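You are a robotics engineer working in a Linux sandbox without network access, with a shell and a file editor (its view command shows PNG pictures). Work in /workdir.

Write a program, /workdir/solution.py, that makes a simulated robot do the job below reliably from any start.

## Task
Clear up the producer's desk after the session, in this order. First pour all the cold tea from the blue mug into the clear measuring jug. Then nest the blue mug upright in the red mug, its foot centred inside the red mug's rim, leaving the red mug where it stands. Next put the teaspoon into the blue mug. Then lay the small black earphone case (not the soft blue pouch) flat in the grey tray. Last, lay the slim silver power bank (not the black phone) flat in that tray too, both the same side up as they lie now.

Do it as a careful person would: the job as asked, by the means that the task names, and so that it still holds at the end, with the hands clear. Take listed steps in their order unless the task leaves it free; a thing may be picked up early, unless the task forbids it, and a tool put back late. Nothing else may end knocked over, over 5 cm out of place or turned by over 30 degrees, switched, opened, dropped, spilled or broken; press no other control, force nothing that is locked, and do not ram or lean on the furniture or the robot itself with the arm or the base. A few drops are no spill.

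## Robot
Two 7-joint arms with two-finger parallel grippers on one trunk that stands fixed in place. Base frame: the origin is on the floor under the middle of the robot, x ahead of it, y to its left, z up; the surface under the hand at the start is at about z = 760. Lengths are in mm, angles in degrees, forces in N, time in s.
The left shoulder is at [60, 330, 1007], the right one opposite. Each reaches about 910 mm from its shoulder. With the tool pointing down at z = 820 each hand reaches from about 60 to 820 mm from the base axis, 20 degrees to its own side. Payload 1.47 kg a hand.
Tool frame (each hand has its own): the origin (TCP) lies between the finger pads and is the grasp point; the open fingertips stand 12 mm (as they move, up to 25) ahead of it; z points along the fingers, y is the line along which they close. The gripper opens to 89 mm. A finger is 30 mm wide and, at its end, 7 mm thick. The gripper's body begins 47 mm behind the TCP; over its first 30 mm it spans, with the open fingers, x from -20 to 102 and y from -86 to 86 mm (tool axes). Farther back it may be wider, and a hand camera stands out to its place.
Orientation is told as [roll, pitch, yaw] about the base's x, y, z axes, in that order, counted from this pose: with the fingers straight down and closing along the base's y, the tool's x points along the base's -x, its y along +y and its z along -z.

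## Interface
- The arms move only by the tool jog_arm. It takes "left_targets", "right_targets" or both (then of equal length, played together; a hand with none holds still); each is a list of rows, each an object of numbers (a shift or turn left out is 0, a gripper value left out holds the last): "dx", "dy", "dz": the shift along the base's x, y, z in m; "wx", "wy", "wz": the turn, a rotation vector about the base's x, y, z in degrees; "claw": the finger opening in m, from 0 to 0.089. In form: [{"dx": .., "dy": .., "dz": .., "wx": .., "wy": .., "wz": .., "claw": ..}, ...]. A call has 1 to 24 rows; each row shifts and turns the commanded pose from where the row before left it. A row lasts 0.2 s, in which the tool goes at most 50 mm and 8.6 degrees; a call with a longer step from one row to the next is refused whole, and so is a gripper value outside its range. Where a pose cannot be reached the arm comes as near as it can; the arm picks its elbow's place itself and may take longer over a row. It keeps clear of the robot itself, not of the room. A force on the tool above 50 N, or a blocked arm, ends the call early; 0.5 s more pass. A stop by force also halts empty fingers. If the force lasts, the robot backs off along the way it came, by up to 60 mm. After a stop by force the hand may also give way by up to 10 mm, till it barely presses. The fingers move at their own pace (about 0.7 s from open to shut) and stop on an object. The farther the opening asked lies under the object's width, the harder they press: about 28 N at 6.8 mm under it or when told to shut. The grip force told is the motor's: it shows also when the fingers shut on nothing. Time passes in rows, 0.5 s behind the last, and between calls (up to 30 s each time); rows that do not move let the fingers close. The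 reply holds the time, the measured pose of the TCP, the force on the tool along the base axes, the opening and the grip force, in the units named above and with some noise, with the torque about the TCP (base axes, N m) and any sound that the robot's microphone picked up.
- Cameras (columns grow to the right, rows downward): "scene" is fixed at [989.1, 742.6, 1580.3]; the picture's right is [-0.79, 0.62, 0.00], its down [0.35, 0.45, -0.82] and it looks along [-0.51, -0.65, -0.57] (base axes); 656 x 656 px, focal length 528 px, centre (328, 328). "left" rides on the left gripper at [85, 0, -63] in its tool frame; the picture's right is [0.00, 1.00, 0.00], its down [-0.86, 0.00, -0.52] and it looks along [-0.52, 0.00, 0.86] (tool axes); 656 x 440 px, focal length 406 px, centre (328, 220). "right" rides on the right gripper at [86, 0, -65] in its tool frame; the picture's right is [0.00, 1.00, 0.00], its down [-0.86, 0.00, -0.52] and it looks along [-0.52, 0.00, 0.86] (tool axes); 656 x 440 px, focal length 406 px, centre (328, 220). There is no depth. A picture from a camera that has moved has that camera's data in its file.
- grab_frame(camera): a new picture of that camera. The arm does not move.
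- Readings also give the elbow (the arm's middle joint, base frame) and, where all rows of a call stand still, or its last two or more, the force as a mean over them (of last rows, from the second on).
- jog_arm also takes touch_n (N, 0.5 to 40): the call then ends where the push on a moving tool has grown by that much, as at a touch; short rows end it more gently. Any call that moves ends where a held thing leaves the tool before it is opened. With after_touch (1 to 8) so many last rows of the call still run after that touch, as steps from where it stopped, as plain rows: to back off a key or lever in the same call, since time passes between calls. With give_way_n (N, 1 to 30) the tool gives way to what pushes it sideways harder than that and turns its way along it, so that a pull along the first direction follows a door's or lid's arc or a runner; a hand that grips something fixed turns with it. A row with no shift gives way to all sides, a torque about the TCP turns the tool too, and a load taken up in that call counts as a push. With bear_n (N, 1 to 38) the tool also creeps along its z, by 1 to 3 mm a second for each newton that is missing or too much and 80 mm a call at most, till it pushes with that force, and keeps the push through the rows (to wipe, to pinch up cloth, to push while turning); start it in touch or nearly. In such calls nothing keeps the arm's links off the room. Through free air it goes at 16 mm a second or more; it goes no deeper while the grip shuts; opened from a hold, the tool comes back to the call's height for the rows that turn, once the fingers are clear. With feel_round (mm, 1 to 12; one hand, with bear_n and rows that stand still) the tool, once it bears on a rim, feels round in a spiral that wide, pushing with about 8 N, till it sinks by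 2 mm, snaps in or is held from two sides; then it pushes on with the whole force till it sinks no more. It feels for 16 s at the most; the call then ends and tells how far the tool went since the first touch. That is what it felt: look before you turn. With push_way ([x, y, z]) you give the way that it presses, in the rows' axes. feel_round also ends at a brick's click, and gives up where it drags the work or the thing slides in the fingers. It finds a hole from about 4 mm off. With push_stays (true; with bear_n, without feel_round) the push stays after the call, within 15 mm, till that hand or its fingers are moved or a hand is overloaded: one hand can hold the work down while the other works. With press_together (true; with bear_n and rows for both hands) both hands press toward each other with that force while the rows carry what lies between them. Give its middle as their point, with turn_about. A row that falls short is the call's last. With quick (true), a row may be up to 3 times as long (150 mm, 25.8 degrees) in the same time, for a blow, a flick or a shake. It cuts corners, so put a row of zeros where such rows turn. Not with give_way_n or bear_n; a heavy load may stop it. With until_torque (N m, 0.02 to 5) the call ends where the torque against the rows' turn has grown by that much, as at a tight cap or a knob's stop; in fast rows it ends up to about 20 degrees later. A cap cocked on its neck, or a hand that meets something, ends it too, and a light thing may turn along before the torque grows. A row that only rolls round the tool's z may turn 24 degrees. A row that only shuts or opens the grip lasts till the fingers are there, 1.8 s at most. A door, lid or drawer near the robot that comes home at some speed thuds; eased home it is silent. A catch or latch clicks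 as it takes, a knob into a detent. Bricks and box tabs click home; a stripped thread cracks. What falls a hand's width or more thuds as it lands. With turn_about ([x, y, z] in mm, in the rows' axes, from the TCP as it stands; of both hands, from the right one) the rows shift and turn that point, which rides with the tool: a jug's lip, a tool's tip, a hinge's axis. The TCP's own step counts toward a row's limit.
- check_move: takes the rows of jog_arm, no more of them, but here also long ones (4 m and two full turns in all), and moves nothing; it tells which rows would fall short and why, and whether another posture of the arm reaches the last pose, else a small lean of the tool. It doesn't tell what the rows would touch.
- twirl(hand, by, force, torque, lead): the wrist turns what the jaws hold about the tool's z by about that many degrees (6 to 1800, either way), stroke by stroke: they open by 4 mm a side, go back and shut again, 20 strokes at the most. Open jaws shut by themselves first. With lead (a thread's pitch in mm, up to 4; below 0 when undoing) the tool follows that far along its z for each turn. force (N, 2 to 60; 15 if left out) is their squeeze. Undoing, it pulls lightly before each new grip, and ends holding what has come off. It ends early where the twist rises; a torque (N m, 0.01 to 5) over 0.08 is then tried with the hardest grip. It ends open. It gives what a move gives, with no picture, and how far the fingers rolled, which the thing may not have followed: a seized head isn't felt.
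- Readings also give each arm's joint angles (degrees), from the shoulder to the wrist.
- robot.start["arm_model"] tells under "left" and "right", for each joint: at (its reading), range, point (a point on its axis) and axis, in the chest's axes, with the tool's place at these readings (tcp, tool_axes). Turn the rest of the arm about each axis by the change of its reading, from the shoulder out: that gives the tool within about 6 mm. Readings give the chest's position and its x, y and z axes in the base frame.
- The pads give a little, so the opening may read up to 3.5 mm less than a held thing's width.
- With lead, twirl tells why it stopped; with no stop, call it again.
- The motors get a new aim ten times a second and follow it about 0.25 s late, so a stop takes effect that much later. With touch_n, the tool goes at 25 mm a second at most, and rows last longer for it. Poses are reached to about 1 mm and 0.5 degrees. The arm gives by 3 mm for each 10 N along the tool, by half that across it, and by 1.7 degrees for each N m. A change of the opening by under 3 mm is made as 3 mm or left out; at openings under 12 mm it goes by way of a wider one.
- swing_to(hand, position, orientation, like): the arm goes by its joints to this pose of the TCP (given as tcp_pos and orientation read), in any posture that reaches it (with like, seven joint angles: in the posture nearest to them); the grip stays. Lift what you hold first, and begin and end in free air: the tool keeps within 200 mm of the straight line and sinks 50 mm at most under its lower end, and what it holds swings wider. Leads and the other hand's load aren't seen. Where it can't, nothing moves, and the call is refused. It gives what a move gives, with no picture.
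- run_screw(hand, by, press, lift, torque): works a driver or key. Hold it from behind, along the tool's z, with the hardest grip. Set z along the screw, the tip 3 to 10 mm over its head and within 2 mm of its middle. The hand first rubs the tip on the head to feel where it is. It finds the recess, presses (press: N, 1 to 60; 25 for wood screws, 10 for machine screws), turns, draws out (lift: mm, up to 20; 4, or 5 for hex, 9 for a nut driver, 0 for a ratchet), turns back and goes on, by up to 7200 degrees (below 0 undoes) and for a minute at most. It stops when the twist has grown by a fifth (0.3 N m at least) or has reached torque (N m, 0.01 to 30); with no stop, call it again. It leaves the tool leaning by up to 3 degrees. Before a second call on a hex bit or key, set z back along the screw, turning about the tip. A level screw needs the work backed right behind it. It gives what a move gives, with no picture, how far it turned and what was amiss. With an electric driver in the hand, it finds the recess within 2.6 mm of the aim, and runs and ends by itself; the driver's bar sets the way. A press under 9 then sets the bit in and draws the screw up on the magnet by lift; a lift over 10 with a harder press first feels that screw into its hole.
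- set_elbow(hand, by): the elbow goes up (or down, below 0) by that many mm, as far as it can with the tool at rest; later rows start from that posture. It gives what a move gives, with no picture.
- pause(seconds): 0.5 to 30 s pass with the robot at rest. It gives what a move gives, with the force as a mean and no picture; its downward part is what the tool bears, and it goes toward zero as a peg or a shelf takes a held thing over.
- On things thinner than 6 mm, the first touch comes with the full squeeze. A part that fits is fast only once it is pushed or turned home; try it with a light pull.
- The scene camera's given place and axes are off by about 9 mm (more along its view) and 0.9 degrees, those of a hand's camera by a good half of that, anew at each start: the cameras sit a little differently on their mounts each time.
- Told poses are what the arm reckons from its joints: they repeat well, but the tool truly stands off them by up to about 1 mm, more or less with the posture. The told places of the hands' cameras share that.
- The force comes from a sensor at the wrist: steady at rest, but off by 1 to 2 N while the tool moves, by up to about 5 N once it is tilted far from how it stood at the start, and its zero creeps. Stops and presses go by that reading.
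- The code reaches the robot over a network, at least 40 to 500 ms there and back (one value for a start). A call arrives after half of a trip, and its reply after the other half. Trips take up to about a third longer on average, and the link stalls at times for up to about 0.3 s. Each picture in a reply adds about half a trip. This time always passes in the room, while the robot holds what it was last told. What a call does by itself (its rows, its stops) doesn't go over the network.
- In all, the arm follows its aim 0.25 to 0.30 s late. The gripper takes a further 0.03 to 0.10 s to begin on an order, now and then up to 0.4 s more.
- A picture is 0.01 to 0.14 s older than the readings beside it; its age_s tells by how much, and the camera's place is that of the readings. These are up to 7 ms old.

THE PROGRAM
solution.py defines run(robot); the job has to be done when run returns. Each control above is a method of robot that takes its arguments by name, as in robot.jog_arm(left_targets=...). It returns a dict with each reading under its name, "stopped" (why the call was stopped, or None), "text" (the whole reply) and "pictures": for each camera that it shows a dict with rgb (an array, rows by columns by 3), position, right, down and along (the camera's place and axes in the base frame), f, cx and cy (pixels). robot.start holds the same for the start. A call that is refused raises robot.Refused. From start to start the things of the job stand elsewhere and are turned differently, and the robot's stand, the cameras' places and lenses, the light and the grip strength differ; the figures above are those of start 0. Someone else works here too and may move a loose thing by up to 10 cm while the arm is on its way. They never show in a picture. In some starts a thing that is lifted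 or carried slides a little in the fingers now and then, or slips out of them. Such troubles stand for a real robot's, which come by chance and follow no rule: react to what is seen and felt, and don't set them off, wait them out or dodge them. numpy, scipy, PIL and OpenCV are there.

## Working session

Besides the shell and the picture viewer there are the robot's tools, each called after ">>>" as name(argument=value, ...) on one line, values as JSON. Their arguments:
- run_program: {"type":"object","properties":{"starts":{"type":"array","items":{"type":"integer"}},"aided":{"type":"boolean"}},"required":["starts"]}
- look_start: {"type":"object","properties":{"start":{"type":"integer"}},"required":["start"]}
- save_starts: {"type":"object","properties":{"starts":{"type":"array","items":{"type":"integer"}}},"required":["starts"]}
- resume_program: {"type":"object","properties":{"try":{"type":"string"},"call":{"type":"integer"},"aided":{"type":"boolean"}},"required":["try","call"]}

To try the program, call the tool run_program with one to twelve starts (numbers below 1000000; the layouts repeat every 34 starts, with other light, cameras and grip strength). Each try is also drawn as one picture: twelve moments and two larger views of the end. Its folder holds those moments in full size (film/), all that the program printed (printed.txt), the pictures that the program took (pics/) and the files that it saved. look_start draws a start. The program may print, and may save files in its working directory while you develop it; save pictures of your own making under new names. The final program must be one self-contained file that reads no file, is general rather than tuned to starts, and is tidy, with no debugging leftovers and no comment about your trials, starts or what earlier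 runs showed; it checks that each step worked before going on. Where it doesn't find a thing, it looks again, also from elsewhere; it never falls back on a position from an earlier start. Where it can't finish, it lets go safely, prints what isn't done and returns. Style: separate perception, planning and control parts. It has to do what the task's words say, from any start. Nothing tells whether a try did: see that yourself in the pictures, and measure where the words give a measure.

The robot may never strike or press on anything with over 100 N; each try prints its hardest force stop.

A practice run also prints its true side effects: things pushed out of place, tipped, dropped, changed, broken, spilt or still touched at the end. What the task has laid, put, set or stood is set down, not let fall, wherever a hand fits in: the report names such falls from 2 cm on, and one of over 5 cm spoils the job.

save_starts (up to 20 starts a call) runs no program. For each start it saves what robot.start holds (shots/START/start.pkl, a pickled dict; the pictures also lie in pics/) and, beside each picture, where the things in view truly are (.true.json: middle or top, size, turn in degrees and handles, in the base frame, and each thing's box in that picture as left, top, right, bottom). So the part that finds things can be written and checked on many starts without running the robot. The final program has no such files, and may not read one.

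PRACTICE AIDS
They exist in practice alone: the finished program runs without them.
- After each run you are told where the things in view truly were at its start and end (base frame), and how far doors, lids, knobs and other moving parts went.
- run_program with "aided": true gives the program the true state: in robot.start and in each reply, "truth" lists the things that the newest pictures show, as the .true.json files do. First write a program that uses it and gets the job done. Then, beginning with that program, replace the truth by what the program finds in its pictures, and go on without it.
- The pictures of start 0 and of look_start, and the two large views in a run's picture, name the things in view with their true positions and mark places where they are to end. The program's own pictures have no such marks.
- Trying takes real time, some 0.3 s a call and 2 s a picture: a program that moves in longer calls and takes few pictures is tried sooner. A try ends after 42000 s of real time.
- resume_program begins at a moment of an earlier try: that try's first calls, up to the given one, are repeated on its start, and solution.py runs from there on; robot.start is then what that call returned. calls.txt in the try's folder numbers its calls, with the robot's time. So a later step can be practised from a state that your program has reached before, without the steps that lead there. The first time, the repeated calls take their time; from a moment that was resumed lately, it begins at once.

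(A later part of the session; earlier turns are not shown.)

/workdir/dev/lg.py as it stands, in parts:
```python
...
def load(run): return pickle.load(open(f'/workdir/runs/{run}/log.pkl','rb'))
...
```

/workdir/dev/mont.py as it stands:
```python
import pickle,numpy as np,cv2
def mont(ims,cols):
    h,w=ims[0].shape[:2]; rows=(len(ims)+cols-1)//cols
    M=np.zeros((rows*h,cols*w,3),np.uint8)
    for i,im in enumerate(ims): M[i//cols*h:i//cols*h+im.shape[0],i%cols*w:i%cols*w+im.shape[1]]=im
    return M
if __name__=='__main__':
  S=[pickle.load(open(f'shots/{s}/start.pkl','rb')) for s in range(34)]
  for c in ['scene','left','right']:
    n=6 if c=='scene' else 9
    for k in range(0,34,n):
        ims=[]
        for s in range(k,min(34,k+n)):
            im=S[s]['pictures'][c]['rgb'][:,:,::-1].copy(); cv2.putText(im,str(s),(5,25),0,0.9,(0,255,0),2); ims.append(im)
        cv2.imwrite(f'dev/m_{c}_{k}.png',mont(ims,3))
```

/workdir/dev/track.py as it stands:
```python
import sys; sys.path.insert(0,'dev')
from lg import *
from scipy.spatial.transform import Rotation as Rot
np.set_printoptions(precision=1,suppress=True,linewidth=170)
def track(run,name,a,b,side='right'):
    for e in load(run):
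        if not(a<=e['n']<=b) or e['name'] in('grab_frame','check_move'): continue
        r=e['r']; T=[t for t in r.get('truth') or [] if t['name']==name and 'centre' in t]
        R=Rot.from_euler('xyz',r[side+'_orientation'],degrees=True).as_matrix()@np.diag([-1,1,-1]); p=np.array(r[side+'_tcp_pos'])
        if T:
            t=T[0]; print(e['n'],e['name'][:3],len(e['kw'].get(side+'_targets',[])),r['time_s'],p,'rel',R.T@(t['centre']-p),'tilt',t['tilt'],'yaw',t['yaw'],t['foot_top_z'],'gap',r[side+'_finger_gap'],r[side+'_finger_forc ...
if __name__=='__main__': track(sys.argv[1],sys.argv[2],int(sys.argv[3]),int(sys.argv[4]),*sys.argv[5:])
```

```bash
cd /workdir && python dev/lg.py c 020_start29 55 105 | cut -c1-150; echo; python dev/lg.py c 020_start29 336 362 | cut -c1-150
```

```text
55 pau r 0 127.9 [459.0, -411.9, 951.0] J [20, -23, -46, 145, 32, 45, -97] el 1291 F [-0.28, -0.03, -0.08] g 88.8 
57 jog r 4 130.1 [459.5, -411.8, 891.5] J [28, -14, -55, 146, 44, 42, -112] el 1299 F [-0.3, 0.1, -0.2] g 88.8 
58 pau r 0 131.4 [459.7, -411.7, 891.8] J [28, -14, -55, 146, 44, 42, -112] el 1299 F [-0.4, 0.01, -0.11] g 88.8 
60 jog r 1 133.0 [459.0, -411.2, 890.7] J [28, -14, -55, 146, 44, 42, -113] el 1299 F [-0.1, 0.0, -0.3] g 88.8 
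61 jog r 17 137.2 [459.2, -411.5, 823.8] J [32, 6, -59, 145, 69, 49, -134] el 1295 F [-0.2, 0.3, -0.1] g 88.8 
62 jog r 1 138.5 [458.8, -411.4, 823.9] J [32, 6, -59, 145, 69, 48, -134] el 1295 F [-1.3, 0.29, 0.29] g 78.0 
63 pau r 0 139.8 [458.9, -411.4, 823.9] J [32, 6, -59, 145, 69, 48, -134] el 1295 F [-1.75, -0.07, -0.08] g 78.0 
64 jog r 4 141.5 [459.2, -411.6, 854.1] J [32, -4, -59, 146, 58, 44, -124] el 1301 F [-0.4, -0.1, -4.1] g 78.0 
66 jog r 6 144.0 [459.3, -411.3, 914.3] J [24, -18, -51, 146, 39, 43, -106] el 1296 F [-0.4, 0.0, -4.0] g 78.0 
67 jog r 23 149.4 [543.1, -437.3, 997.8] J [-70, -28, 61, 140, -6, 24, 48] el 1279 F [-0.4, 0.0, -3.6] g 78.0 
68 jog r 8 151.8 [541.8, -437.7, 1100.4] J [-62, -31, 49, 128, -1, 40, 38] el 1276 F [-0.3, -0.1, -3.7] g 78.0 
69 pau r 0 153.2 [541.7, -437.6, 1100.0] J [-62, -31, 49, 128, -1, 40, 38] el 1276 F [-0.38, 0.07, -3.77] g 78.0 
72 jog r 9 156.8 [541.7, -437.6, 987.4] J [-71, -27, 62, 141, -6, 22, 49] el 1279 F [-0.5, 0.6, -3.6] g 78.0 
73 jog r 9 159.5 [651.4, -500.1, 1000.5] J [-126, -22, 109, 116, -8, 23, 46] el 1273 F [-0.4, 0.2, -3.9] g 78.0 
74 jog r 3 160.9 [650.9, -500.6, 986.7] J [-127, -23, 110, 118, -7, 22, 46] el 1269 F [-0.7, -0.2, -3.7] g 78.0 
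75 pau r 0 162.2 [651.6, -500.2, 987.8] J [-127, -23, 110, 117, -7, 22, 45] el 1269 F [-0.53, 0.28, -3.62] g 78.0 
77 jog r 13 166.3 [651.9, -489.7, 992.5] J [-151, -14, 132, 112, 28, 34, 21] el 1284 F [-0.6, -0.1, -3.8] g 78.0 
78 jog r 23 171.7 [651.6, -500.4, 973.9] J [-165, -33, 121, 100, 81, 80, -2] el 1238 F [-0.5, 0.0, -3.8] g 78.0 
79 jog r 23 177.3 [647.3, -532.9, 1008.0] J [-175, -74, 99, 93, 147, 139, 29] el 1082 F [-0.6, -0.1, -2.8] g 78.0 
80 pau r 0 181.1 [647.5, -532.5, 1008.0] J [-175, -74, 99, 92, 147, 139, 29] el 1082 F [-0.6, 0.14, -2.96] g 78.0 
81 jog r 15 185.0 [652.0, -493.2, 1027.1] J [-156, -90, 59, 101, 131, 128, 12] el 1032 F [-0.5, 0.2, -3.1] g 78.0 
82 jog r 15 188.8 [651.1, -500.2, 1002.1] J [-129, -101, 62, 110, 96, 80, -7] el 976 F [-0.5, 0.4, -2.9] g 78.0 
83 pau r 0 190.1 [651.1, -500.3, 1002.4] J [-129, -101, 62, 110, 96, 80, -7] el 976 F [-0.46, 0.27, -2.94] g 78.0 
86 jog r 15 194.9 [448.4, -158.3, 1001.1] J [-75, -111, 51, 151, 103, 108, -52] el 932 F [-0.2, 0.5, -3.2] g 78.0 
87 pau r 0 196.2 [448.6, -158.5, 1001.0] J [-75, -111, 51, 151, 103, 108, -52] el 932 F [-0.38, 0.22, -3.13] g 78.0 
90 jog r 4 198.4 [448.3, -158.2, 975.0] J [-73, -116, 56, 154, 108, 108, -51] el 905 F [-0.4, 0.3, -2.9] g 78.0 
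91 jog r 7 200.6 [448.4, -158.8, 1045.6] J [-76, -102, 45, 145, 95, 106, -54] el 981 F [-0.3, -0.1, -3.2] g 78.0 
92 pau r 0 201.9 [448.4, -158.6, 1045.4] J [-76, -102, 45, 145, 95, 106, -54] el 981 F [-0.24, -0.03, -3.22] g 78.0 
94 jog r 8 204.2 [448.4, -159.6, 975.3] J [-73, -116, 56, 154, 108, 108, -51] el 907 F [-0.4, 0.2, -3.0] g 78.0 
95 jog r 7 206.5 [448.2, -158.5, 1045.9] J [-76, -102, 45, 145, 95, 106, -54] el 980 F [-0.1, 0.1, -3.3] g 78.0 
96 pau r 0 207.8 [448.3, -158.7, 1045.8] J [-76, -102, 45, 145, 95, 106, -54] el 980 F [-0.3, 0.12, -3.17] g 78.0 
98 jog r 8 210.0 [448.2, -159.1, 975.3] J [-73, -116, 56, 154, 108, 108, -51] el 906 F [-0.2, 0.3, -3.0] g 78.0 
99 jog r 7 212.2 [448.7, -159.0, 1045.8] J [-76, -102, 45, 145, 95, 106, -54] el 981 F [-0.3, 0.0, -3.0] g 78.0 
100 pau r 0 213.5 [448.7, -159.0, 1045.6] J [-76, -102, 45, 145, 95, 106, -54] el 980 F [-0.38, 0.15, -3.21] g 78.0 
102 jog r 8 215.8 [448.1, -159.1, 975.8] J [-73, -116, 55, 154, 108, 108, -51] el 906 F [-0.3, 0.1, -3.0] g 78.0 
103 jog r 11 218.8 [439.5, -434.8, 976.9] J [-121, -65, 60, 134, 77, 112, -127] el 1153 F [-0.3, 0.1, -3.1] g 78.0 
104 jog r 7 221.2 [438.3, -434.6, 1134.9] J [-124, -54, 47, 113, 68, 124, -115] el 1207 F [-0.4, 0.0, -3.1] g 78.0 
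105 pau r 0 222.5 [438.6, -434.2, 1134.2] J [-124, -54, 47, 113, 68, 124, -115] el 1206 F [-0.4, 0.07, -3.2] g 78.0 

337 jog l 10 638.8 [401.2, 374.2, 1180.4] J [44, -57, -24, 130, -38, 77, 32] el 1207 F [0.5, 0.3, 0.9] g 77.2 
338 jog r 8 641.2 [654.6, -88.9, 1051.9] J [52, 12, -32, 103, 10, 36, -6] el 1285 F [-0.1, -0.3, -0.2] g 88.8 
339 pau r 0 642.5 [654.6, -88.5, 1051.9] J [52, 12, -32, 103, 10, 36, -7] el 1285 F [-0.19, -0.25, -0.28] g 88.8 
342 jog r 1 645.4 [654.6, -88.5, 1051.9] J [52, 12, -32, 103, 10, 36, -7] el 1285 F [-0.16, -0.24, -0.29] g 72.0 
343 jog r 16 649.4 [640.6, -100.1, 1046.1] J [22, 38, -13, 53, 23, 95, -127] el 1208 F [-0.3, -0.1, 0.0] g 72.0 
344 pau r 0 650.7 [640.7, -100.9, 1045.7] J [22, 38, -13, 52, 23, 95, -127] el 1208 F [-0.33, -0.12, -0.02] g 72.0 
346 jog r 10 654.1 [695.2, -80.9, 826.3] J [22, 57, -11, 56, 26, 74, -133] el 1125 F [-0.4, -0.5, 0.0] g 72.0 
347 pau r 0 655.4 [695.0, -81.2, 826.1] J [22, 57, -11, 56, 26, 74, -133] el 1126 F [-0.38, -0.19, 0.02] g 72.0 
349 jog r 1 657.0 [694.7, -79.9, 825.2] J [22, 57, -11, 55, 26, 74, -133] el 1123 F [-0.3, -0.2, 0.0] g 72.0 
350 jog r 9 659.6 [694.2, -81.1, 791.4] J [23, 59, -13, 57, 28, 71, -135] el 1113 F [-0.2, -0.3, 0.2] g 72.0 
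351 jog r 1 661.0 [694.9, -80.6, 792.6] J [23, 59, -13, 58, 28, 70, -135] el 1115 F [-0.26, -0.06, 0.91] g 50.4 
352 pau r 0 662.3 [694.9, -80.6, 792.6] J [23, 59, -13, 58, 28, 70, -136] el 1115 F [-0.18, 0.55, 2.25] g 50.4 
353 jog r 3 663.7 [694.9, -80.9, 822.5] J [23, 57, -12, 56, 27, 73, -134] el 1125 F [-0.3, 0.0, -1.4] g 50.4 
355 jog r 10 666.9 [655.3, -95.6, 1050.5] J [19, 45, -10, 39, 23, 101, -125] el 1177 F [-0.2, -0.3, -1.3] g 50.4 
356 jog r 16 671.0 [419.7, 72.4, 846.5] J [63, 15, -16, 125, 21, 27, -59] el 1277 F [0.1, -0.1, -1.0] g 50.4 
357 jog r 3 672.4 [419.6, 72.6, 880.4] J [64, 11, -17, 124, 17, 31, -55] el 1285 F [-0.4, -0.4, -1.2] g 50.4 
358 pau r 0 673.6 [419.6, 72.8, 880.1] J [64, 11, -17, 124, 17, 31, -55] el 1285 F [-0.28, -0.31, -1.26] g 50.4 
361 jog r 3 676.0 [419.1, 72.2, 843.3] J [62, 15, -15, 125, 21, 26, -59] el 1276 F [-0.3, -0.3, -0.9] g 50.4 
362 jog r 2 677.2 [428.3, 69.6, 856.9] J [61, 14, -15, 124, 21, 29, -59] el 1278 F [-0.2, -0.3, -1.3] g 50.4 
```

View /workdir/runs/020_start29/film.png

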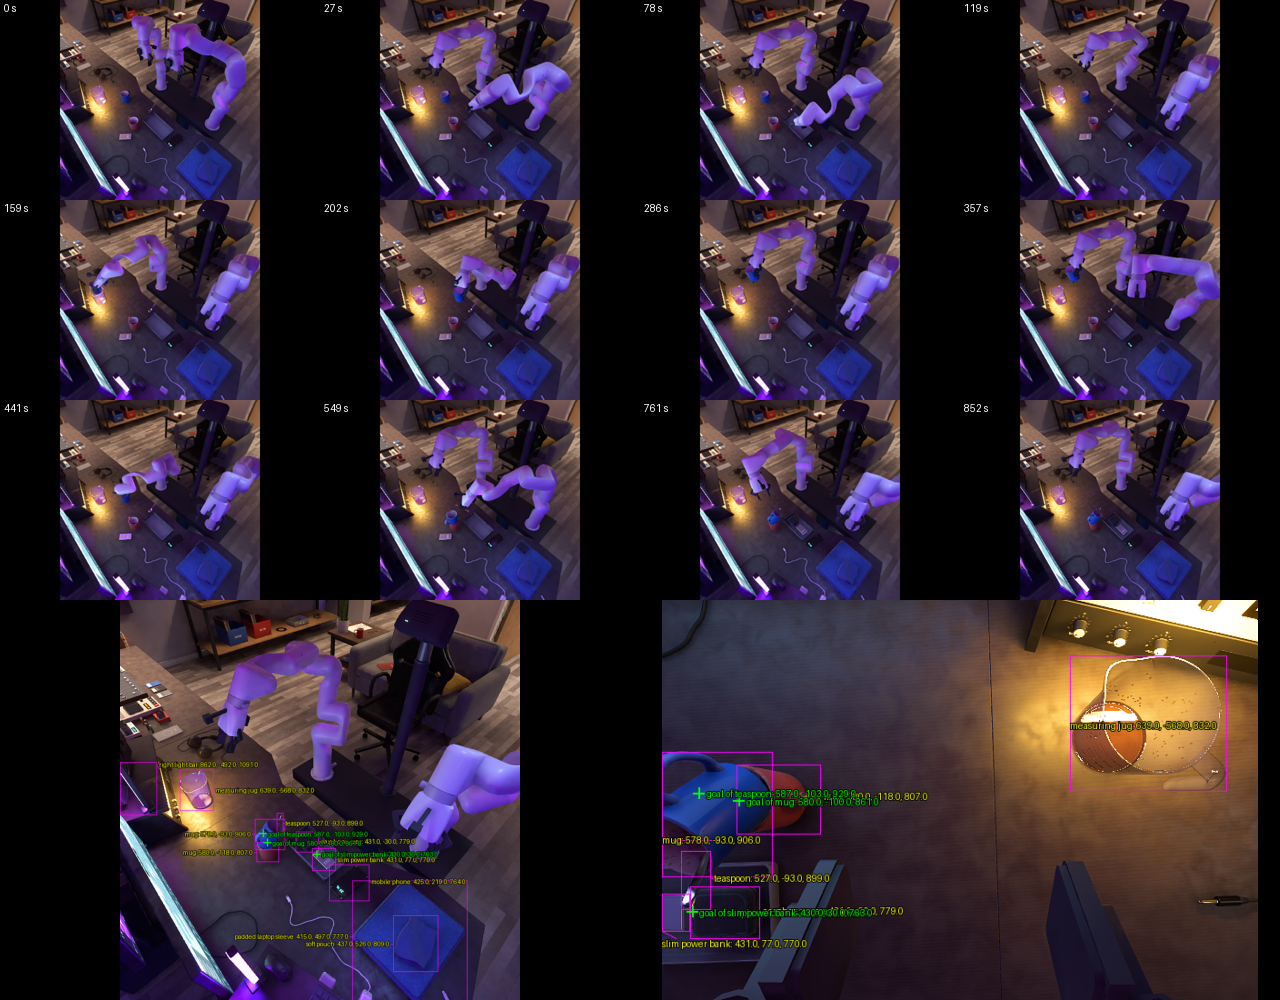

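```bash
cd /workdir && python dev/track.py 020_start28 mug 56 100 | cut -c1-175; python dev/lg.py c 020_start28 60 90 | cut -c1-150; python dev/lg.py s 020_start28 55 145
```

```text
57 jog 4 118.4 [ 433.9 -403.8  891.3] rel [-61.5  -0.2  58.5] tilt 0 yaw -128.0 [760.0, 855.0] gap 88.8 0.0 Tq [36.6 86.5 -8.9] 
58 pau 0 119.5 [ 433.9 -403.9  891.7] rel [-61.7  -0.4  58.9] tilt 0 yaw -128.0 [760.0, 855.0] gap 88.8 0.0 Tq [ 8.6 64.  -6. ] 
60 jog 1 120.6 [ 433.7 -403.8  890.4] rel [-61.3   0.1  57.4] tilt 0 yaw -128.0 [760.0, 855.0] gap 88.8 0.1 Tq [42.4 93.7 -3.9] 
61 jog 1 121.5 [ 433.3 -404.7  891.8] rel [-61.6  -1.   58.9] tilt 0 yaw -128.0 [760.0, 855.0] gap 88.8 0.2 Tq [ 25.7 185.3  -3.2] 
62 jog 17 125.5 [ 433.3 -404.2  825. ] rel [-18.6  -0.2   7.9] tilt 0 yaw -128.0 [760.0, 855.0] gap 88.8 0.0 Tq [ 42.1 114.6 -17.2] 
63 jog 1 126.5 [ 433.  -404.   825.2] rel [-18.1   0.2   7.3] tilt 0 yaw -129.0 [760.0, 855.0] gap 77.6 28.0 Tq [174.9 110.1  67. ] 
64 pau 0 127.6 [ 433.1 -404.2  825.2] rel [-18.6   0.7   6.9] tilt 0 yaw -129.0 [760.0, 855.0] gap 77.6 28.1 Tq [134.2 149.6  46. ] 
65 jog 4 129.3 [ 434.1 -405.8  856.5] rel [-36.1   0.4  33. ] tilt 0 yaw -131.0 [760.0, 856.0] gap 78.0 28.0 Tq [-22.4 153.6 -31.9] 
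67 jog 10 132.2 [ 433.1 -404.6  999. ] rel [-36.5   0.6  33.4] tilt 0 yaw -131.0 [902.0, 998.0] gap 78.0 28.0 Tq [ 77.3 102.2 -14. ] 
68 jog 18 136.7 [ 460.5 -239.5 1000. ] rel [-36.    0.9  37.7] tilt 4 yaw 156.0 [896.0, 1000.0] gap 78.0 27.7 Tq [137.1 -14.   -2.5] 
69 jog 8 138.9 [ 459.9 -238.3 1100.1] rel [-36.3   1.3  37.6] tilt 4 yaw 156.0 [996.0, 1100.0] gap 78.0 27.7 Tq [124.3 -32.4  -0.2] 
70 pau 0 140.0 [ 459.8 -238.2 1099.8] rel [-36.    1.3  37.4] tilt 4 yaw 156.0 [995.0, 1100.0] gap 78.0 28.2 Tq [138.4 -58.7  -1.6] 
73 jog 8 143.2 [ 459.9 -238.5 1004.9] rel [-36.2   1.   37.3] tilt 4 yaw 156.0 [901.0, 1005.0] gap 78.0 27.6 Tq [118.7 -72.7  -5.1] 
74 jog 10 145.9 [ 598.9 -244.8 1005.5] rel [-36.5   0.6  37.8] tilt 4 yaw 141.0 [901.0, 1005.0] gap 78.0 27.6 Tq [121.4 -62.1  -1.6] 
75 pau 0 147.0 [ 598.6 -244.6 1005.4] rel [-36.8   1.2  37.5] tilt 4 yaw 141.0 [901.0, 1005.0] gap 78.0 27.5 Tq [100.4 -85.3  -6.2] 
77 jog 13 150.6 [ 598.8 -234.9 1010.5] rel [-36.    1.4  37.8] tilt 27 yaw 143.0 [894.0, 1039.0] gap 78.0 27.4 Tq [ 82.3 -47.7 -43. ] 
78 jog 23 156.0 [ 599.3 -248.   992.2] rel [-36.1   0.9  37.8] tilt 69 yaw 163.0 [898.0, 1058.0] gap 78.0 28.2 Tq [-14.1  37.3 -81.9] 
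79 jog 23 161.2 [ 601.4 -282.3 1023.7] rel [-36.    1.3  37.7] tilt 112 yaw -161.0 [966.0, 1128.0] gap 78.0 27.6 Tq [ -82.6 -141.4  -64. ] 
80 pau 0 164.8 [ 601.3 -282.  1023.7] rel [-35.8   1.1  37.5] tilt 112 yaw -161.0 [966.0, 1128.0] gap 78.0 27.8 Tq [ -46.9 -151.2  -58.5] 
81 jog 15 168.5 [ 598.2 -240.5 1030.1] rel [-16.3   1.4  60.2] tilt 39 yaw 130.0 [916.0, 1053.0] gap 78.0 27.7 Tq [ 42.9  -2.  -16. ] 
82 jog 15 172.1 [ 598.5 -244.6 1005.1] rel [-16.8   1.6  59.2] tilt 36 yaw 141.0 [875.0, 1022.0] gap 78.0 27.8 Tq [115.3 -61.5   5.3] 
83 pau 0 173.2 [ 598.6 -244.6 1005.1] rel [-16.8   1.7  59.2] tilt 36 yaw 141.0 [875.0, 1022.0] gap 78.0 28.1 Tq [ 98.1 -62.9   3.9] 
85 jog 7 176.0 [ 598.9 -244.8 1074.9] rel [-16.8   1.1  60.1] tilt 36 yaw 141.0 [945.0, 1092.0] gap 78.0 27.6 Tq [ 131.3 -167.7   -8.2] 
86 pau 0 177.1 [ 598.8 -244.8 1074.8] rel [-16.7   1.1  60.1] tilt 36 yaw 141.0 [945.0, 1092.0] gap 78.0 28.0 Tq [ 111.3 -147.3    1.3] 
88 jog 5 180.0 [ 598.8 -244.8 1038.6] rel [-17.2   1.7  59.4] tilt 36 yaw 141.0 [909.0, 1055.0] gap 78.0 28.3 Tq [ 114.  -169.1   -9.5] 
89 jog 14 183.4 [ 506.2 -333.9 1039.2] rel [-21.    0.1  58.7] tilt 16 yaw -169.0 [915.0, 1039.0] gap 78.0 28.3 Tq [ 57.4 -21.4 -18.6] 
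90 jog 14 186.9 [ 437.9 -400.6  895.5] rel [-20.9   0.3  58.4] tilt 4 yaw -132.0 [782.0, 886.0] gap 78.0 28.1 Tq [ 34.5  79.7 -12.6] 
91 jog 6 188.7 [ 438.  -400.3  874.9] rel [-20.4   0.3  58.9] tilt 4 yaw -131.0 [762.0, 865.0] gap 78.0 28.3 Tq [ 70.1  89.  -16.1] 
92 jog 19 190.7 [ 438.  -400.3  869.8] rel [-20.4   0.3  58.8] tilt 4 yaw -131.0 [757.0, 860.0] gap 78.0 28.1 Tq [ 55.9 -18.2 -18.6] T
93 jog 1 191.7 [ 438.1 -400.3  869.9] rel [-16.5   0.5  60.8] tilt 0 yaw -131.0 [760.0, 855.0] gap 88.8 0.1 Tq [ 79.2  54.2 -14. ] 
94 jog 7 193.8 [ 437.6 -400.1  946.2] rel [-32.6   1.  135.4] tilt 0 yaw -131.0 [760.0, 855.0] gap 88.8 0.0 Tq [-22.   19.8  -4.8] 
95 jog 1 194.6 [ 437.8 -400.4  957.6] rel [-34.9   0.6 146.5] tilt 0 yaw -131.0 [760.0, 855.0] gap 88.8 0.0 Tq [-31.9  68.8  -7. ] 
96 jog 8 196.9 [ 529.9 -348.6 1180.3] rel [-270.6   58.9  272.8] tilt 0 yaw -131.0 [760.0, 855.0] gap 88.8 0.0 Tq [186.6  33.4 -16.3] 
97 jog 8 199.1 [ 413.7 -427.6 1139.5] rel [-146.     0.3  300.6] tilt 0 yaw -131.0 [760.0, 855.0] gap 88.8 0.0 Tq [ 27.  101.1  -6.5] 
98 pau 0 200.2 [ 413.8 -427.1 1139.8] rel [-146.5    1.   300.6] tilt 0 yaw -131.0 [760.0, 855.0] gap 88.8 0.0 Tq [51.9 81.8 -3.1] 
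60 jog r 1 120.6 [433.7, -403.8, 890.4] J [29, -26, -57, 154, 32, 34, -101] el 1283 F [0.1, -0.3, -0.7] g 88.8 
61 jog r 1 121.5 [433.3, -404.7, 891.8] J [29, -27, -56, 155, 32, 33, -101] el 1282 F [-0.4, -0.6, -1.1] g 88.8 
62 jog r 17 125.5 [433.3, -404.2, 825.0] J [55, -20, -81, 154, 46, 26, -118] el 1284 F [-0.1, -0.5, -0.7] g 88.8 
63 jog r 1 126.5 [433.0, -404.0, 825.2] J [55, -20, -81, 154, 46, 26, -118] el 1285 F [-0.98, 0.26, -0.04] g 77.6 
64 pau r 0 127.6 [433.1, -404.2, 825.2] J [55, -20, -81, 154, 46, 26, -118] el 1285 F [-1.12, 0.45, -0.11] g 77.6 
65 jog r 4 129.3 [434.1, -405.8, 856.5] J [40, -22, -67, 155, 39, 30, -110] el 1286 F [1.8, -1.2, 0.2] g 78.0 
67 jog r 10 132.2 [433.1, -404.6, 999.0] J [15, -35, -40, 147, 20, 49, -82] el 1269 F [0.2, -0.6, -4.6] g 78.0 
68 jog r 18 136.7 [460.5, -239.5, 1000.0] J [-31, -48, 53, 153, 18, 30, 32] el 1226 F [-0.2, -1.0, -4.2] g 78.0 
69 jog r 8 138.9 [459.9, -238.3, 1100.1] J [-31, -51, 43, 140, 15, 46, 27] el 1220 F [-0.2, -0.7, -3.8] g 78.0 
70 pau r 0 140.0 [459.8, -238.2, 1099.8] J [-31, -51, 43, 140, 15, 46, 27] el 1220 F [-0.18, -0.74, -3.93] g 78.0 
73 jog r 8 143.2 [459.9, -238.5, 1004.9] J [-31, -49, 52, 152, 18, 31, 32] el 1225 F [-0.1, -0.7, -3.6] g 78.0 
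74 jog r 10 145.9 [598.9, -244.8, 1005.5] J [-76, -39, 85, 124, 11, 34, 48] el 1239 F [0.1, -0.9, -4.2] g 78.0 
75 pau r 0 147.0 [598.6, -244.6, 1005.4] J [-76, -39, 84, 124, 11, 34, 48] el 1239 F [0.33, -0.86, -3.94] g 78.0 
77 jog r 13 150.6 [598.8, -234.9, 1010.5] J [-66, -16, 74, 125, 23, 33, 41] el 1292 F [0.0, -1.1, -4.3] g 78.0 
78 jog r 23 156.0 [599.3, -248.0, 992.2] J [-56, 0, 53, 126, 67, 45, 9] el 1300 F [0.0, -0.4, -4.6] g 78.0 
79 jog r 23 161.2 [601.4, -282.3, 1023.7] J [-66, 19, 50, 122, 83, 71, 3] el 1273 F [0.5, -1.4, -4.2] g 78.0 
80 pau r 0 164.8 [601.3, -282.0, 1023.7] J [-66, 19, 50, 122, 83, 71, 3] el 1273 F [0.4, -1.34, -4.32] g 78.0 
81 jog r 15 168.5 [598.2, -240.5, 1030.1] J [-60, -10, 59, 123, 54, 44, 21] el 1300 F [-0.5, -0.5, -3.7] g 78.0 
82 jog r 15 172.1 [598.5, -244.6, 1005.1] J [-77, -43, 84, 123, 18, 36, 43] el 1225 F [-0.7, -1.3, 0.4] g 78.0 
83 pau r 0 173.2 [598.6, -244.6, 1005.1] J [-77, -43, 84, 123, 18, 36, 43] el 1225 F [-0.58, -1.21, 0.13] g 78.0 
85 jog r 7 176.0 [598.9, -244.8, 1074.9] J [-74, -41, 77, 116, 15, 46, 41] el 1236 F [0.1, -1.0, -3.4] g 78.0 
86 pau r 0 177.1 [598.8, -244.8, 1074.8] J [-74, -41, 77, 116, 15, 46, 41] el 1236 F [0.11, -0.9, -3.22] g 78.0 
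88 jog r 5 180.0 [598.8, -244.8, 1038.6] J [-75, -42, 80, 120, 16, 40, 42] el 1231 F [-0.2, -0.6, -2.6] g 78.0 
89 jog r 14 183.4 [506.2, -333.9, 1039.2] J [-35, -27, 29, 135, 26, 47, -31] el 1289 F [0.1, -0.4, -3.5] g 78.0 
90 jog r 14 186.9 [437.9, -400.6, 895.5] J [-31, -15, 16, 146, 21, 44, -79] el 1303 F [-0.1, -0.4, -3.7] g 78.0 
```

View /workdir/dev/v.png

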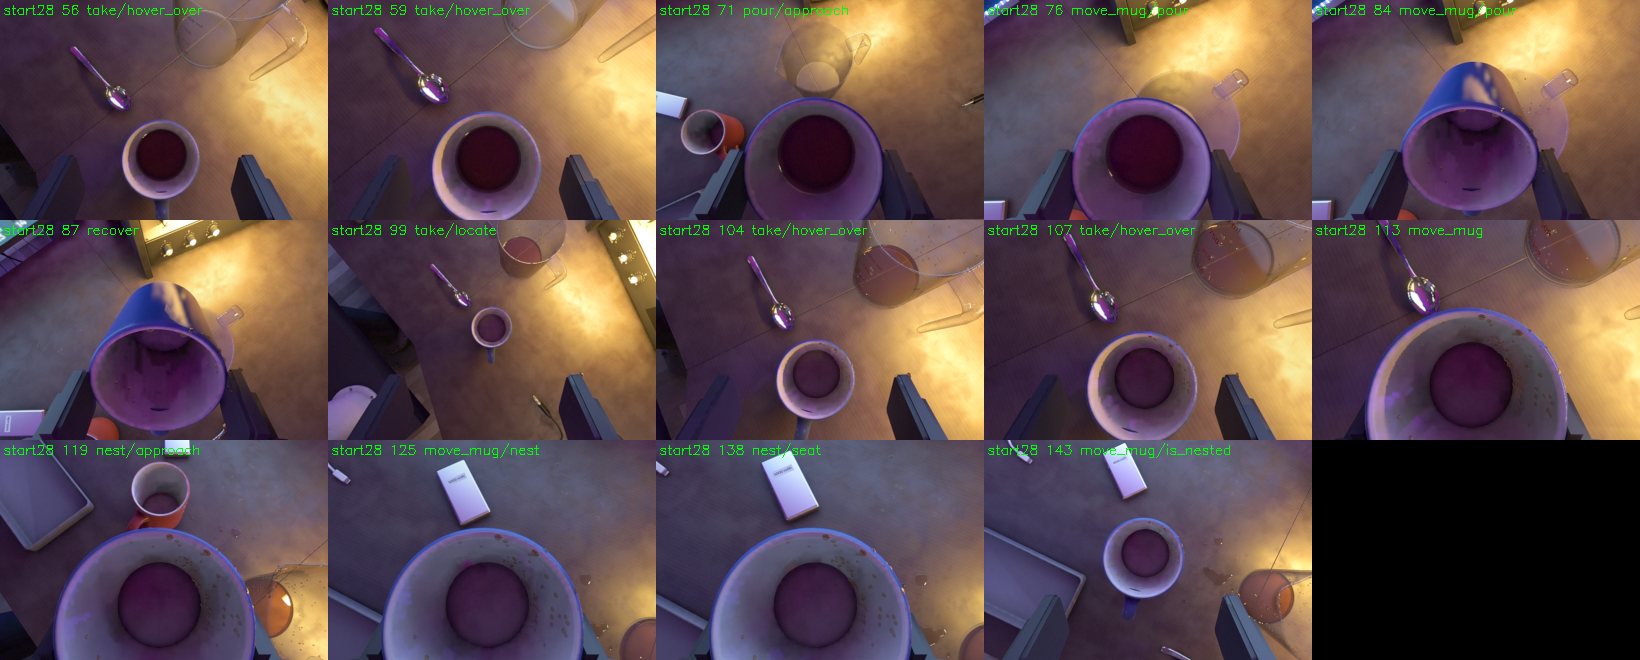

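```bash
cd /workdir && cat > dev/slides.py <<'EOF'
import sys,glob; sys.path.insert(0,'dev')
from lg import *
from scipy.spatial.transform import Rotation as Rot
np.set_printoptions(precision=0,suppress=True,linewidth=200)
W={'mug':78,'teaspoon':7,'earphone case':66,'slim power bank':50}
for d in sorted(sum((glob.glob(f'runs/{p}*') for p in sys.argv[1:]),[])):
    run=d.split('/')[1]
    try: L=[e for e in load(run) if e['name'] in('jog_arm','pause')]
    except Exception: continue
    for a,b in zip(L,L[1:]):
        for s in('left','right'):
            if a['r'][s+'_finger_force']<10 or any('claw' in row for row in b['kw'].get(s+'_targets',[])): continue
            nm=[n for n,w in W.items() if abs(w-a['r'][s+'_finger_gap'])<4.5]
            if not nm: continue
            def rel(e):
                r=e['r']; T=[t for t in r.get('truth') or [] if t['name']==nm[0] and 'centre' in t]
                if not T: return None
                R=Rot.from_euler('xyz',r[s+'_orientation'],degrees=True).as_matrix()@np.diag([-1,1,-1]); p=np.array(r[s+'_tcp_pos'])
                return R.T@(T[0]['centre']-p),R,T[0],p
            A,B=rel(a),rel(b)
            if A and B and np.linalg.norm(A[0]-B[0])>3.5:
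                print(run,b['n'],nm[0][-6:],'/'.join(b.get('stack',[])[-2:]),'d',B[1]@(B[0]-A[0]),'tilt',A[2]['tilt'],B[2]['tilt'],'foot',A[2]['foot_top_z'][0],B[2]['foot_top_z'][0],'hand',B[3]-A[3],'gap',b['r'][s+'_finger_gap'],'LEFT' if b['r']['stopped'] and 'left the' in b['r']['stopped'] else '')
EOF
python dev/slides.py 009 010 011 012 015 020
```

```text
010_start10 81 mug  d [ 2. -3. -3.] tilt 30 69 foot 908.0 891.0 hand [ -1. -11. -29.] gap 78.7 
010_start11 68 mug  d [ 1.  0. -4.] tilt 2 2 foot 928.0 926.0 hand [-210.  221.    0.] gap 77.0 
010_start11 111 aspoon  d [ 3.  0. -1.] tilt 0 5 foot 805.0 1039.0 hand [ -0.  -0. 240.] gap 7.6 
010_start11 151 e case  d [-1. -0. -5.] tilt 0 0 foot 839.0 974.0 hand [ -0.   0. 140.] gap 65.9 
010_start11 152 e case  d [ 0. -0. -4.] tilt 0 0 foot 974.0 969.0 hand [  38. -467.   -1.] gap 65.9 
010_start11 189 e case  d [-0. -1. -7.] tilt 0 0 foot 979.0 971.0 hand [  37. -465.   -1.] gap 65.9 
010_start12 47 mug  d [  6.  -6. -46.] tilt 0 0 foot 760.0 760.0 hand [-0. -0. 45.] gap 66.4 LEFT
010_start12 201 r bank  d [-0. -1. -7.] tilt 0 9 foot 965.0 857.0 hand [ -1.   0. -95.] gap 50.0 
010_start12 237 r bank  d [-0. -0. -4.] tilt 0 4 foot 964.0 958.0 hand [-211.   88.    1.] gap 50.0 
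010_start2 80 mug  d [ 2. -1. -5.] tilt 30 67 foot 915.0 901.0 hand [  6.  10. -30.] gap 78.4 
010_start4 63 mug  d [ 1. -0. -6.] tilt 4 6 foot 990.0 932.0 hand [110.  -2. -51.] gap 77.4 
010_start5 149 e case  d [-0.  1. -6.] tilt 0 1 foot 1039.0 1033.0 hand [  25. -239.    1.] gap 66.0 
010_start7 111 aspoon  d [  66.  -39. -256.] tilt 0 176 foot 1025.0 757.0 hand [78.  3. -0.] gap 0.0 LEFT
010_start9 113 aspoon  d [-3.  1.  2.] tilt 70 65 foot 864.0 854.0 hand [  0.   0. -13.] gap 7.9 
011_start14 358 r bank recover d [-0. -1. -4.] tilt 0 5 foot 805.0 867.0 hand [-14.  -5.  70.] gap 49.9 
012_start14 78 mug move_mug/pour d [3. 3. 0.] tilt 59 3 foot 909.0 936.0 hand [ 1.  2. 26.] gap 77.3 
012_start14 171 e case stow/approach d [ 0.  0. -5.] tilt 0 0 foot 856.0 868.0 hand [  71. -273.   16.] gap 66.0 
012_start14 201 r bank stow/take d [  2.   1. -45.] tilt 0 0 foot 760.0 760.0 hand [-1. -0. 45.] gap 37.5 LEFT
012_start16 78 mug move_mug/pour d [2. 3. 0.] tilt 57 1 foot 883.0 922.0 hand [ 0.  4. 25.] gap 77.2 
012_start16 88 mug move_mug/nest d [-1. -0. -4.] tilt 1 1 foot 913.0 889.0 hand [111.  56. -20.] gap 77.2 
012_start16 125 aspoon stow_spoon/approach d [-131.   21. -757.] tilt 0 94 foot 805.0 137.0 hand [ -0.   1. 152.] gap 0.0 LEFT
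012_start17 73 mug move_mug/pour d [ 2.  1. -3.] tilt 73 115 foot 889.0 934.0 hand [ -3. -28.  34.] gap 77.2 
012_start17 123 aspoon stow_spoon/approach d [3. 1. 3.] tilt 23 48 foot 1012.0 989.0 hand [106.   1.   0.] gap 7.6 
012_start17 132 aspoon stow_spoon/lower d [2. 1. 3.] tilt 72 76 foot 912.0 875.0 hand [ -1.   0. -40.] gap 7.2 
012_start18 136 aspoon stow_spoon/approach d [-284. -114. -928.] tilt 1 69 foot 1045.0 51.0 hand [75. 71. -0.] gap 0.0 LEFT
012_start21 75 mug move_mug/pour d [ 14. -14. -15.] tilt 70 91 foot 904.0 952.0 hand [10. 26. 36.] gap 78.8 
012_start22 130 aspoon stow_spoon/approach d [ 0. -4. -1.] tilt 0 46 foot 1045.0 989.0 hand [ 97. 202.   0.] gap 7.6 
015_start16 172 aspoon stow_spoon/approach d [-42.  -7. -49.] tilt 0 2 foot 786.0 760.0 hand [99. 47. 28.] gap 0.0 LEFT
015_start16 230 e case stow/approach d [-0. -1. -4.] tilt 0 0 foot 839.0 834.0 hand [ 132. -429.   -1.] gap 66.0 
020_start26 66 mug pour/approach d [ 3. -1. -3.] tilt 0 1 foot 934.0 930.0 hand [-134. -108.   -0.] gap 76.7 
020_start26 165 e case stow/approach d [ 0.  0. -5.] tilt 0 1 foot 839.0 833.0 hand [  97. -449.   -0.] gap 66.1 
020_start28 65 mug move_mug/take d [  2.   3. -31.] tilt 0 0 foot 760.0 760.0 hand [ 1. -2. 31.] gap 78.0 
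020_start28 68 mug pour/approach d [ 3. -2. -3.] tilt 0 4 foot 902.0 896.0 hand [ 27. 165.   1.] gap 78.0 
020_start28 81 mug move_mug/pour d [ 22.  -6. -19.] tilt 112 39 foot 966.0 916.0 hand [-3. 42.  6.] gap 78.0 
020_start28 89 mug recover d [-4.  1. -1.] tilt 36 16 foot 909.0 915.0 hand [-93. -89.   1.] gap 78.0 
020_start28 173 aspoon stow_spoon/lower d [-5. -1.  3.] tilt 70 60 foot 866.0 852.0 hand [  0.   1. -21.] gap 8.0 
020_start28 199 e case stow/approach d [-1. -0. -4.] tilt 0 1 foot 840.0 835.0 hand [ -41. -463.   -0.] gap 66.0 
020_start28 237 r bank stow/approach d [ 0.  0. -4.] tilt 2 8 foot 900.0 814.0 hand [-137.   24.  -76.] gap 50.0 
020_start31 67 mug pour/approach d [-2. -0. -4.] tilt 0 1 foot 790.0 930.0 hand [  0.   0. 144.] gap 78.4 
020_start31 83 mug move_mug/pour d [ 3. -0. -1.] tilt 116 59 foot 953.0 952.0 hand [-3. 42. 26.] gap 77.1 
020_start31 89 mug nest/approach d [-2. -1. -5.] tilt 1 3 foot 931.0 924.0 hand [-115.   69.    0.] gap 77.1 
020_start31 93 mug move_mug/nest d [-1. -1. -7.] tilt 3 4 foot 924.0 862.0 hand [  0.   1. -54.] gap 77.1 
020_start31 155 aspoon stow_spoon/lower d [-3. -2.  2.] tilt 70 62 foot 868.0 856.0 hand [  0.  -0. -16.] gap 8.0 
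020_start31 177 e case stow/take d [-0.  1. -5.] tilt 0 1 foot 794.0 834.0 hand [ 0.  0. 45.] gap 65.9 
020_start31 185 e case stow d [ 0. -0. -4.] tilt 0 1 foot 868.0 803.0 hand [ -0.   0. -60.] gap 65.9 
020_start32 157 aspoon stow_spoon/take d [ -0.   4. -26.] tilt 1 18 foot 760.0 756.0 hand [ 0.  1. 26.] gap 0.0 LEFT
020_start32 183 aspoon stow_spoon/approach d [  26.   -1. -109.] tilt 18 175 foot 782.0 756.0 hand [23. 36. 87.] gap 0.0 LEFT
020_start32 258 e case stow/approach d [-0.  0. -5.] tilt 0 0 foot 839.0 834.0 hand [  57. -252.   -0.] gap 66.0 
020_start32 259 e case stow/approach d [ -0.   0. -13.] tilt 0 1 foot 834.0 820.0 hand [  57. -252.    0.] gap 66.0 
020_start32 293 e case stow/take d [ 0.  0. -4.] tilt 0 1 foot 794.0 836.0 hand [ 1. -0. 46.] gap 66.0 
020_start32 337 r bank stow/lower d [  3.   1. -13.] tilt 1 0 foot 808.0 764.0 hand [  1.  -1. -32.] gap 38.0 LEFT
```

```bash
cd /workdir && python dev/track.py 020_start32 'earphone case' 254 284 left | cut -c1-150; python dev/track.py 020_start32 'slim power bank' 326 343 left | cut -c1-150; python dev/lg.py s 020_start32 145 345
```

```text
254 jog 1 391.8 [316.3 511.8 820.4] rel [ 0.1  0.7 11.4] tilt 0 yaw 14.0 [794.0, 824.0] gap 66.4 28.0 Tq [-53.5 -33.9 -19.7] 
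255 pau 0 392.9 [316.4 511.9 820.4] rel [ 0.   0.6 11.4] tilt 0 yaw 14.0 [794.0, 824.0] gap 66.0 27.5 Tq [-55.8  17.   -9.6] 
256 jog 4 394.3 [315.8 511.8 865.5] rel [ 0.2  0.2 11.5] tilt 0 yaw 14.0 [839.0, 869.0] gap 66.0 28.4 Tq [-77.6  21.9   0.4] 
258 jog 17 398.4 [373.  260.  865.2] rel [ 0.1 -0.1 16.2] tilt 0 yaw -83.0 [834.0, 865.0] gap 66.0 28.1 Tq [48.4 16.   9.9] 
259 jog 17 402.4 [430.2   7.7 865.2] rel [-0.3  0.1 29.2] tilt 1 yaw -180.0 [820.0, 852.0] gap 66.0 28.0 Tq [-60.  -0.  10.] 
260 jog 3 403.6 [432.    7.8 900.5] rel [-0.2 -0.  29.5] tilt 1 yaw -180.0 [856.0, 887.0] gap 66.0 28.1 Tq [-50.   19.9  10. ] 
261 pau 0 404.7 [432.    7.9 900. ] rel [-0.  -0.1 29. ] tilt 1 yaw -180.0 [855.0, 887.0] gap 66.0 27.6 Tq [-30.   -0.1  10.1] 
264 jog 4 406.7 [431.4   7.8 839.6] rel [-0.3 -0.5 29.6] tilt 1 yaw -180.0 [794.0, 827.0] gap 66.0 28.0 Tq [20.   0.1 10. ] 
265 jog 1 407.5 [429.8  17.  840.3] rel [-0.1 -0.1 29.3] tilt 1 yaw -180.0 [795.0, 827.0] gap 66.0 28.0 Tq [ 50.1 -39.9  10.2] 
266 jog 1 408.3 [432.   17.  840.5] rel [-1.   0.  28.5] tilt 1 yaw -180.0 [795.0, 828.0] gap 66.0 27.8 Tq [ 20.  -19.9  10.1] 
267 jog 1 409.1 [429.7  16.8 840.1] rel [-0.1 -0.5 29.1] tilt 1 yaw -180.0 [795.0, 827.0] gap 66.0 28.0 Tq [-40.   19.9  10.2] 
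268 jog 11 411.9 [430.6  16.7 808.9] rel [-0.3 -0.4 28.9] tilt 1 yaw -180.0 [764.0, 796.0] gap 66.0 27.8 Tq [-59.9 -70.1  -9.9] T
269 jog 7 413.9 [430.7  16.7 879. ] rel [-0.4 -0.2 29. ] tilt 1 yaw -180.0 [834.0, 866.0] gap 66.0 27.9 Tq [ 20.1 -59.9  10.1] 
270 jog 2 414.9 [430.5  17.1 865. ] rel [ 0.1 -0.4 29. ] tilt 1 yaw -180.0 [820.0, 852.0] gap 66.0 28.1 Tq [-19.9 -30.    0.1] 
271 jog 17 418.9 [374.2 264.2 865.2] rel [-0.3  0.2 29.2] tilt 1 yaw -83.0 [820.0, 852.0] gap 66.0 27.6 Tq [-4.9 39.7 -0.1] 
272 jog 17 423.0 [316.4 511.3 865.5] rel [-0.6  0.4 29.5] tilt 1 yaw 14.0 [820.0, 853.0] gap 66.0 27.6 Tq [-46.1  19.6   9.8] 
273 jog 1 423.8 [315.9 512.7 864.9] rel [-0.7  0.  28.9] tilt 1 yaw 14.0 [820.0, 852.0] gap 66.0 27.4 Tq [ -7.3 -12.1  10.1] 
274 jog 1 424.6 [316.2 511.4 866.1] rel [-0.5  0.8 29.1] tilt 1 yaw 14.0 [821.0, 853.0] gap 66.0 27.8 Tq [24.4 26.6  9.9] 
275 jog 9 427.1 [316.6 512.8 837.1] rel [-1.   0.2 28.1] tilt 0 yaw 14.0 [794.0, 824.0] gap 66.0 27.7 Tq [ 50.4 -80.3  10.2] T
276 jog 1 428.1 [316.6 512.8 837.1] rel [-1.   0.2 28.1] tilt 0 yaw 14.0 [794.0, 824.0] gap 77.2 0.0 Tq [-16.8  26.8  -0.1] 
277 jog 6 430.0 [316.1 512.7 899.9] rel [-1.2  0.5 90.9] tilt 0 yaw 14.0 [794.0, 824.0] gap 77.2 0.0 Tq [-60.7  -4.5  -0.2] 
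278 jog 14 433.4 [ 400.8  375.1 1178.8] rel [-246.5 -149.1  282. ] tilt 0 yaw 14.0 [794.0, 824.0] gap 77.2 0.2 Tq [-30.6  -4.1  -6.9] 
279 jog 12 436.4 [ 320.6  472.7 1121.1] rel [-127.9    0.2  287.4] tilt 0 yaw 14.0 [794.0, 824.0] gap 77.2 0.1 Tq [-32.4  17.   -7.9] 
280 pau 0 437.5 [ 320.7  472.5 1121. ] rel [-128.2    0.5  287.2] tilt 0 yaw 14.0 [794.0, 824.0] gap 77.2 0.2 Tq [-12.5  48.8  -7.7] 
283 jog 1 439.3 [ 320.7  472.5 1121. ] rel [-128.2    0.5  287.2] tilt 0 yaw 14.0 [794.0, 824.0] gap 82.0 0.1 Tq [-55.3  25.1 -10.3] 
284 jog 23 444.5 [316.4 509.9 931.2] rel [ -2.1  -1.3 122.2] tilt 0 yaw 14.0 [794.0, 824.0] gap 82.0 0.2 Tq [ -2.8 -31.5  -0.1] 
326 jog 3 498.4 [559.5  56.  816.4] rel [-0.4 -0.1 19.4] tilt 0 yaw -81.0 [791.0, 803.0] gap 50.0 27.8 Tq [37.9 16.1 -0.2] 
328 jog 3 499.8 [558.9  55.3 842.1] rel [-0.8  0.1 20.1] tilt 0 yaw -81.0 [816.0, 829.0] gap 50.0 27.6 Tq [ 24.5 -26.5   9.8] 
329 jog 19 504.2 [430.2   7.7 852. ] rel [-0.3  0.3 23. ] tilt 1 yaw -180.0 [822.0, 836.0] gap 50.0 28.1 Tq [-90.1  29.7  -0.1] 
330 jog 4 505.6 [431.5   6.8 900.2] rel [-1.2 -0.5 23.2] tilt 1 yaw 180.0 [870.0, 884.0] gap 50.0 28.2 Tq [-20.   -9.9   0. ] 
331 pau 0 506.7 [431.5   6.9 899.9] rel [-1.1 -0.5 22.9] tilt 1 yaw 180.0 [870.0, 884.0] gap 50.0 27.1 Tq [-40.1 -29.8  10.1] 
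334 jog 4 508.5 [431.1   6.8 849.7] rel [-1.2  0.1 22.7] tilt 1 yaw 180.0 [820.0, 833.0] gap 50.0 27.8 Tq [40.   9.9 -0. ] 
335 jog 6 510.3 [430.8 133.6 849.8] rel [-1.4 -0.3 22.8] tilt 1 yaw -180.0 [820.0, 833.0] gap 50.0 27.8 Tq [59.9 10.3 -0.1] 
336 jog 2 511.4 [430.4 132.4 837.8] rel [-0.6 -0.5 22.8] tilt 1 yaw 180.0 [808.0, 822.0] gap 50.0 27.7 Tq [ 19.9 -30.1   0.1] 
337 jog 10 513.4 [431.5 131.7 805.5] rel [-1.4 -3.4 35.5] tilt 0 yaw -178.0 [764.0, 776.0] gap 38.0 0.0 Tq [ 19.8 -30.1   0.1] T
338 jog 1 514.5 [431.5 131.7 805.7] rel [-1.4 -3.4 35.7] tilt 0 yaw -178.0 [764.0, 776.0] gap 50.0 0.0 Tq [ 19.7 -60.1   0.2] 
339 jog 7 516.5 [431.  131.9 876.3] rel [ -1.3  -3.4 106.3] tilt 0 yaw -178.0 [764.0, 776.0] gap 50.0 0.1 Tq [-40.2 -49.9   0.2] 
340 jog 14 519.9 [ 400.7  374.7 1179.2] rel [-211.1  242.9  351.4] tilt 0 yaw -178.0 [764.0, 776.0] gap 50.0 0.1 Tq [ 86.9 -81.4  -5.8] 
341 jog 10 522.7 [398.4  99.1 944.2] rel [-80.7 -47.9 155. ] tilt 0 yaw -178.0 [764.0, 776.0] gap 50.0 0.0 Tq [ 30.2 -80.9   7. ] 
342 pau 0 523.8 [398.5  99.4 944.6] rel [-80.8 -47.6 155.4] tilt 0 yaw -178.0 [764.0, 776.0] gap 50.0 0.1 Tq [ 52.1 -70.1   8.5] 
```

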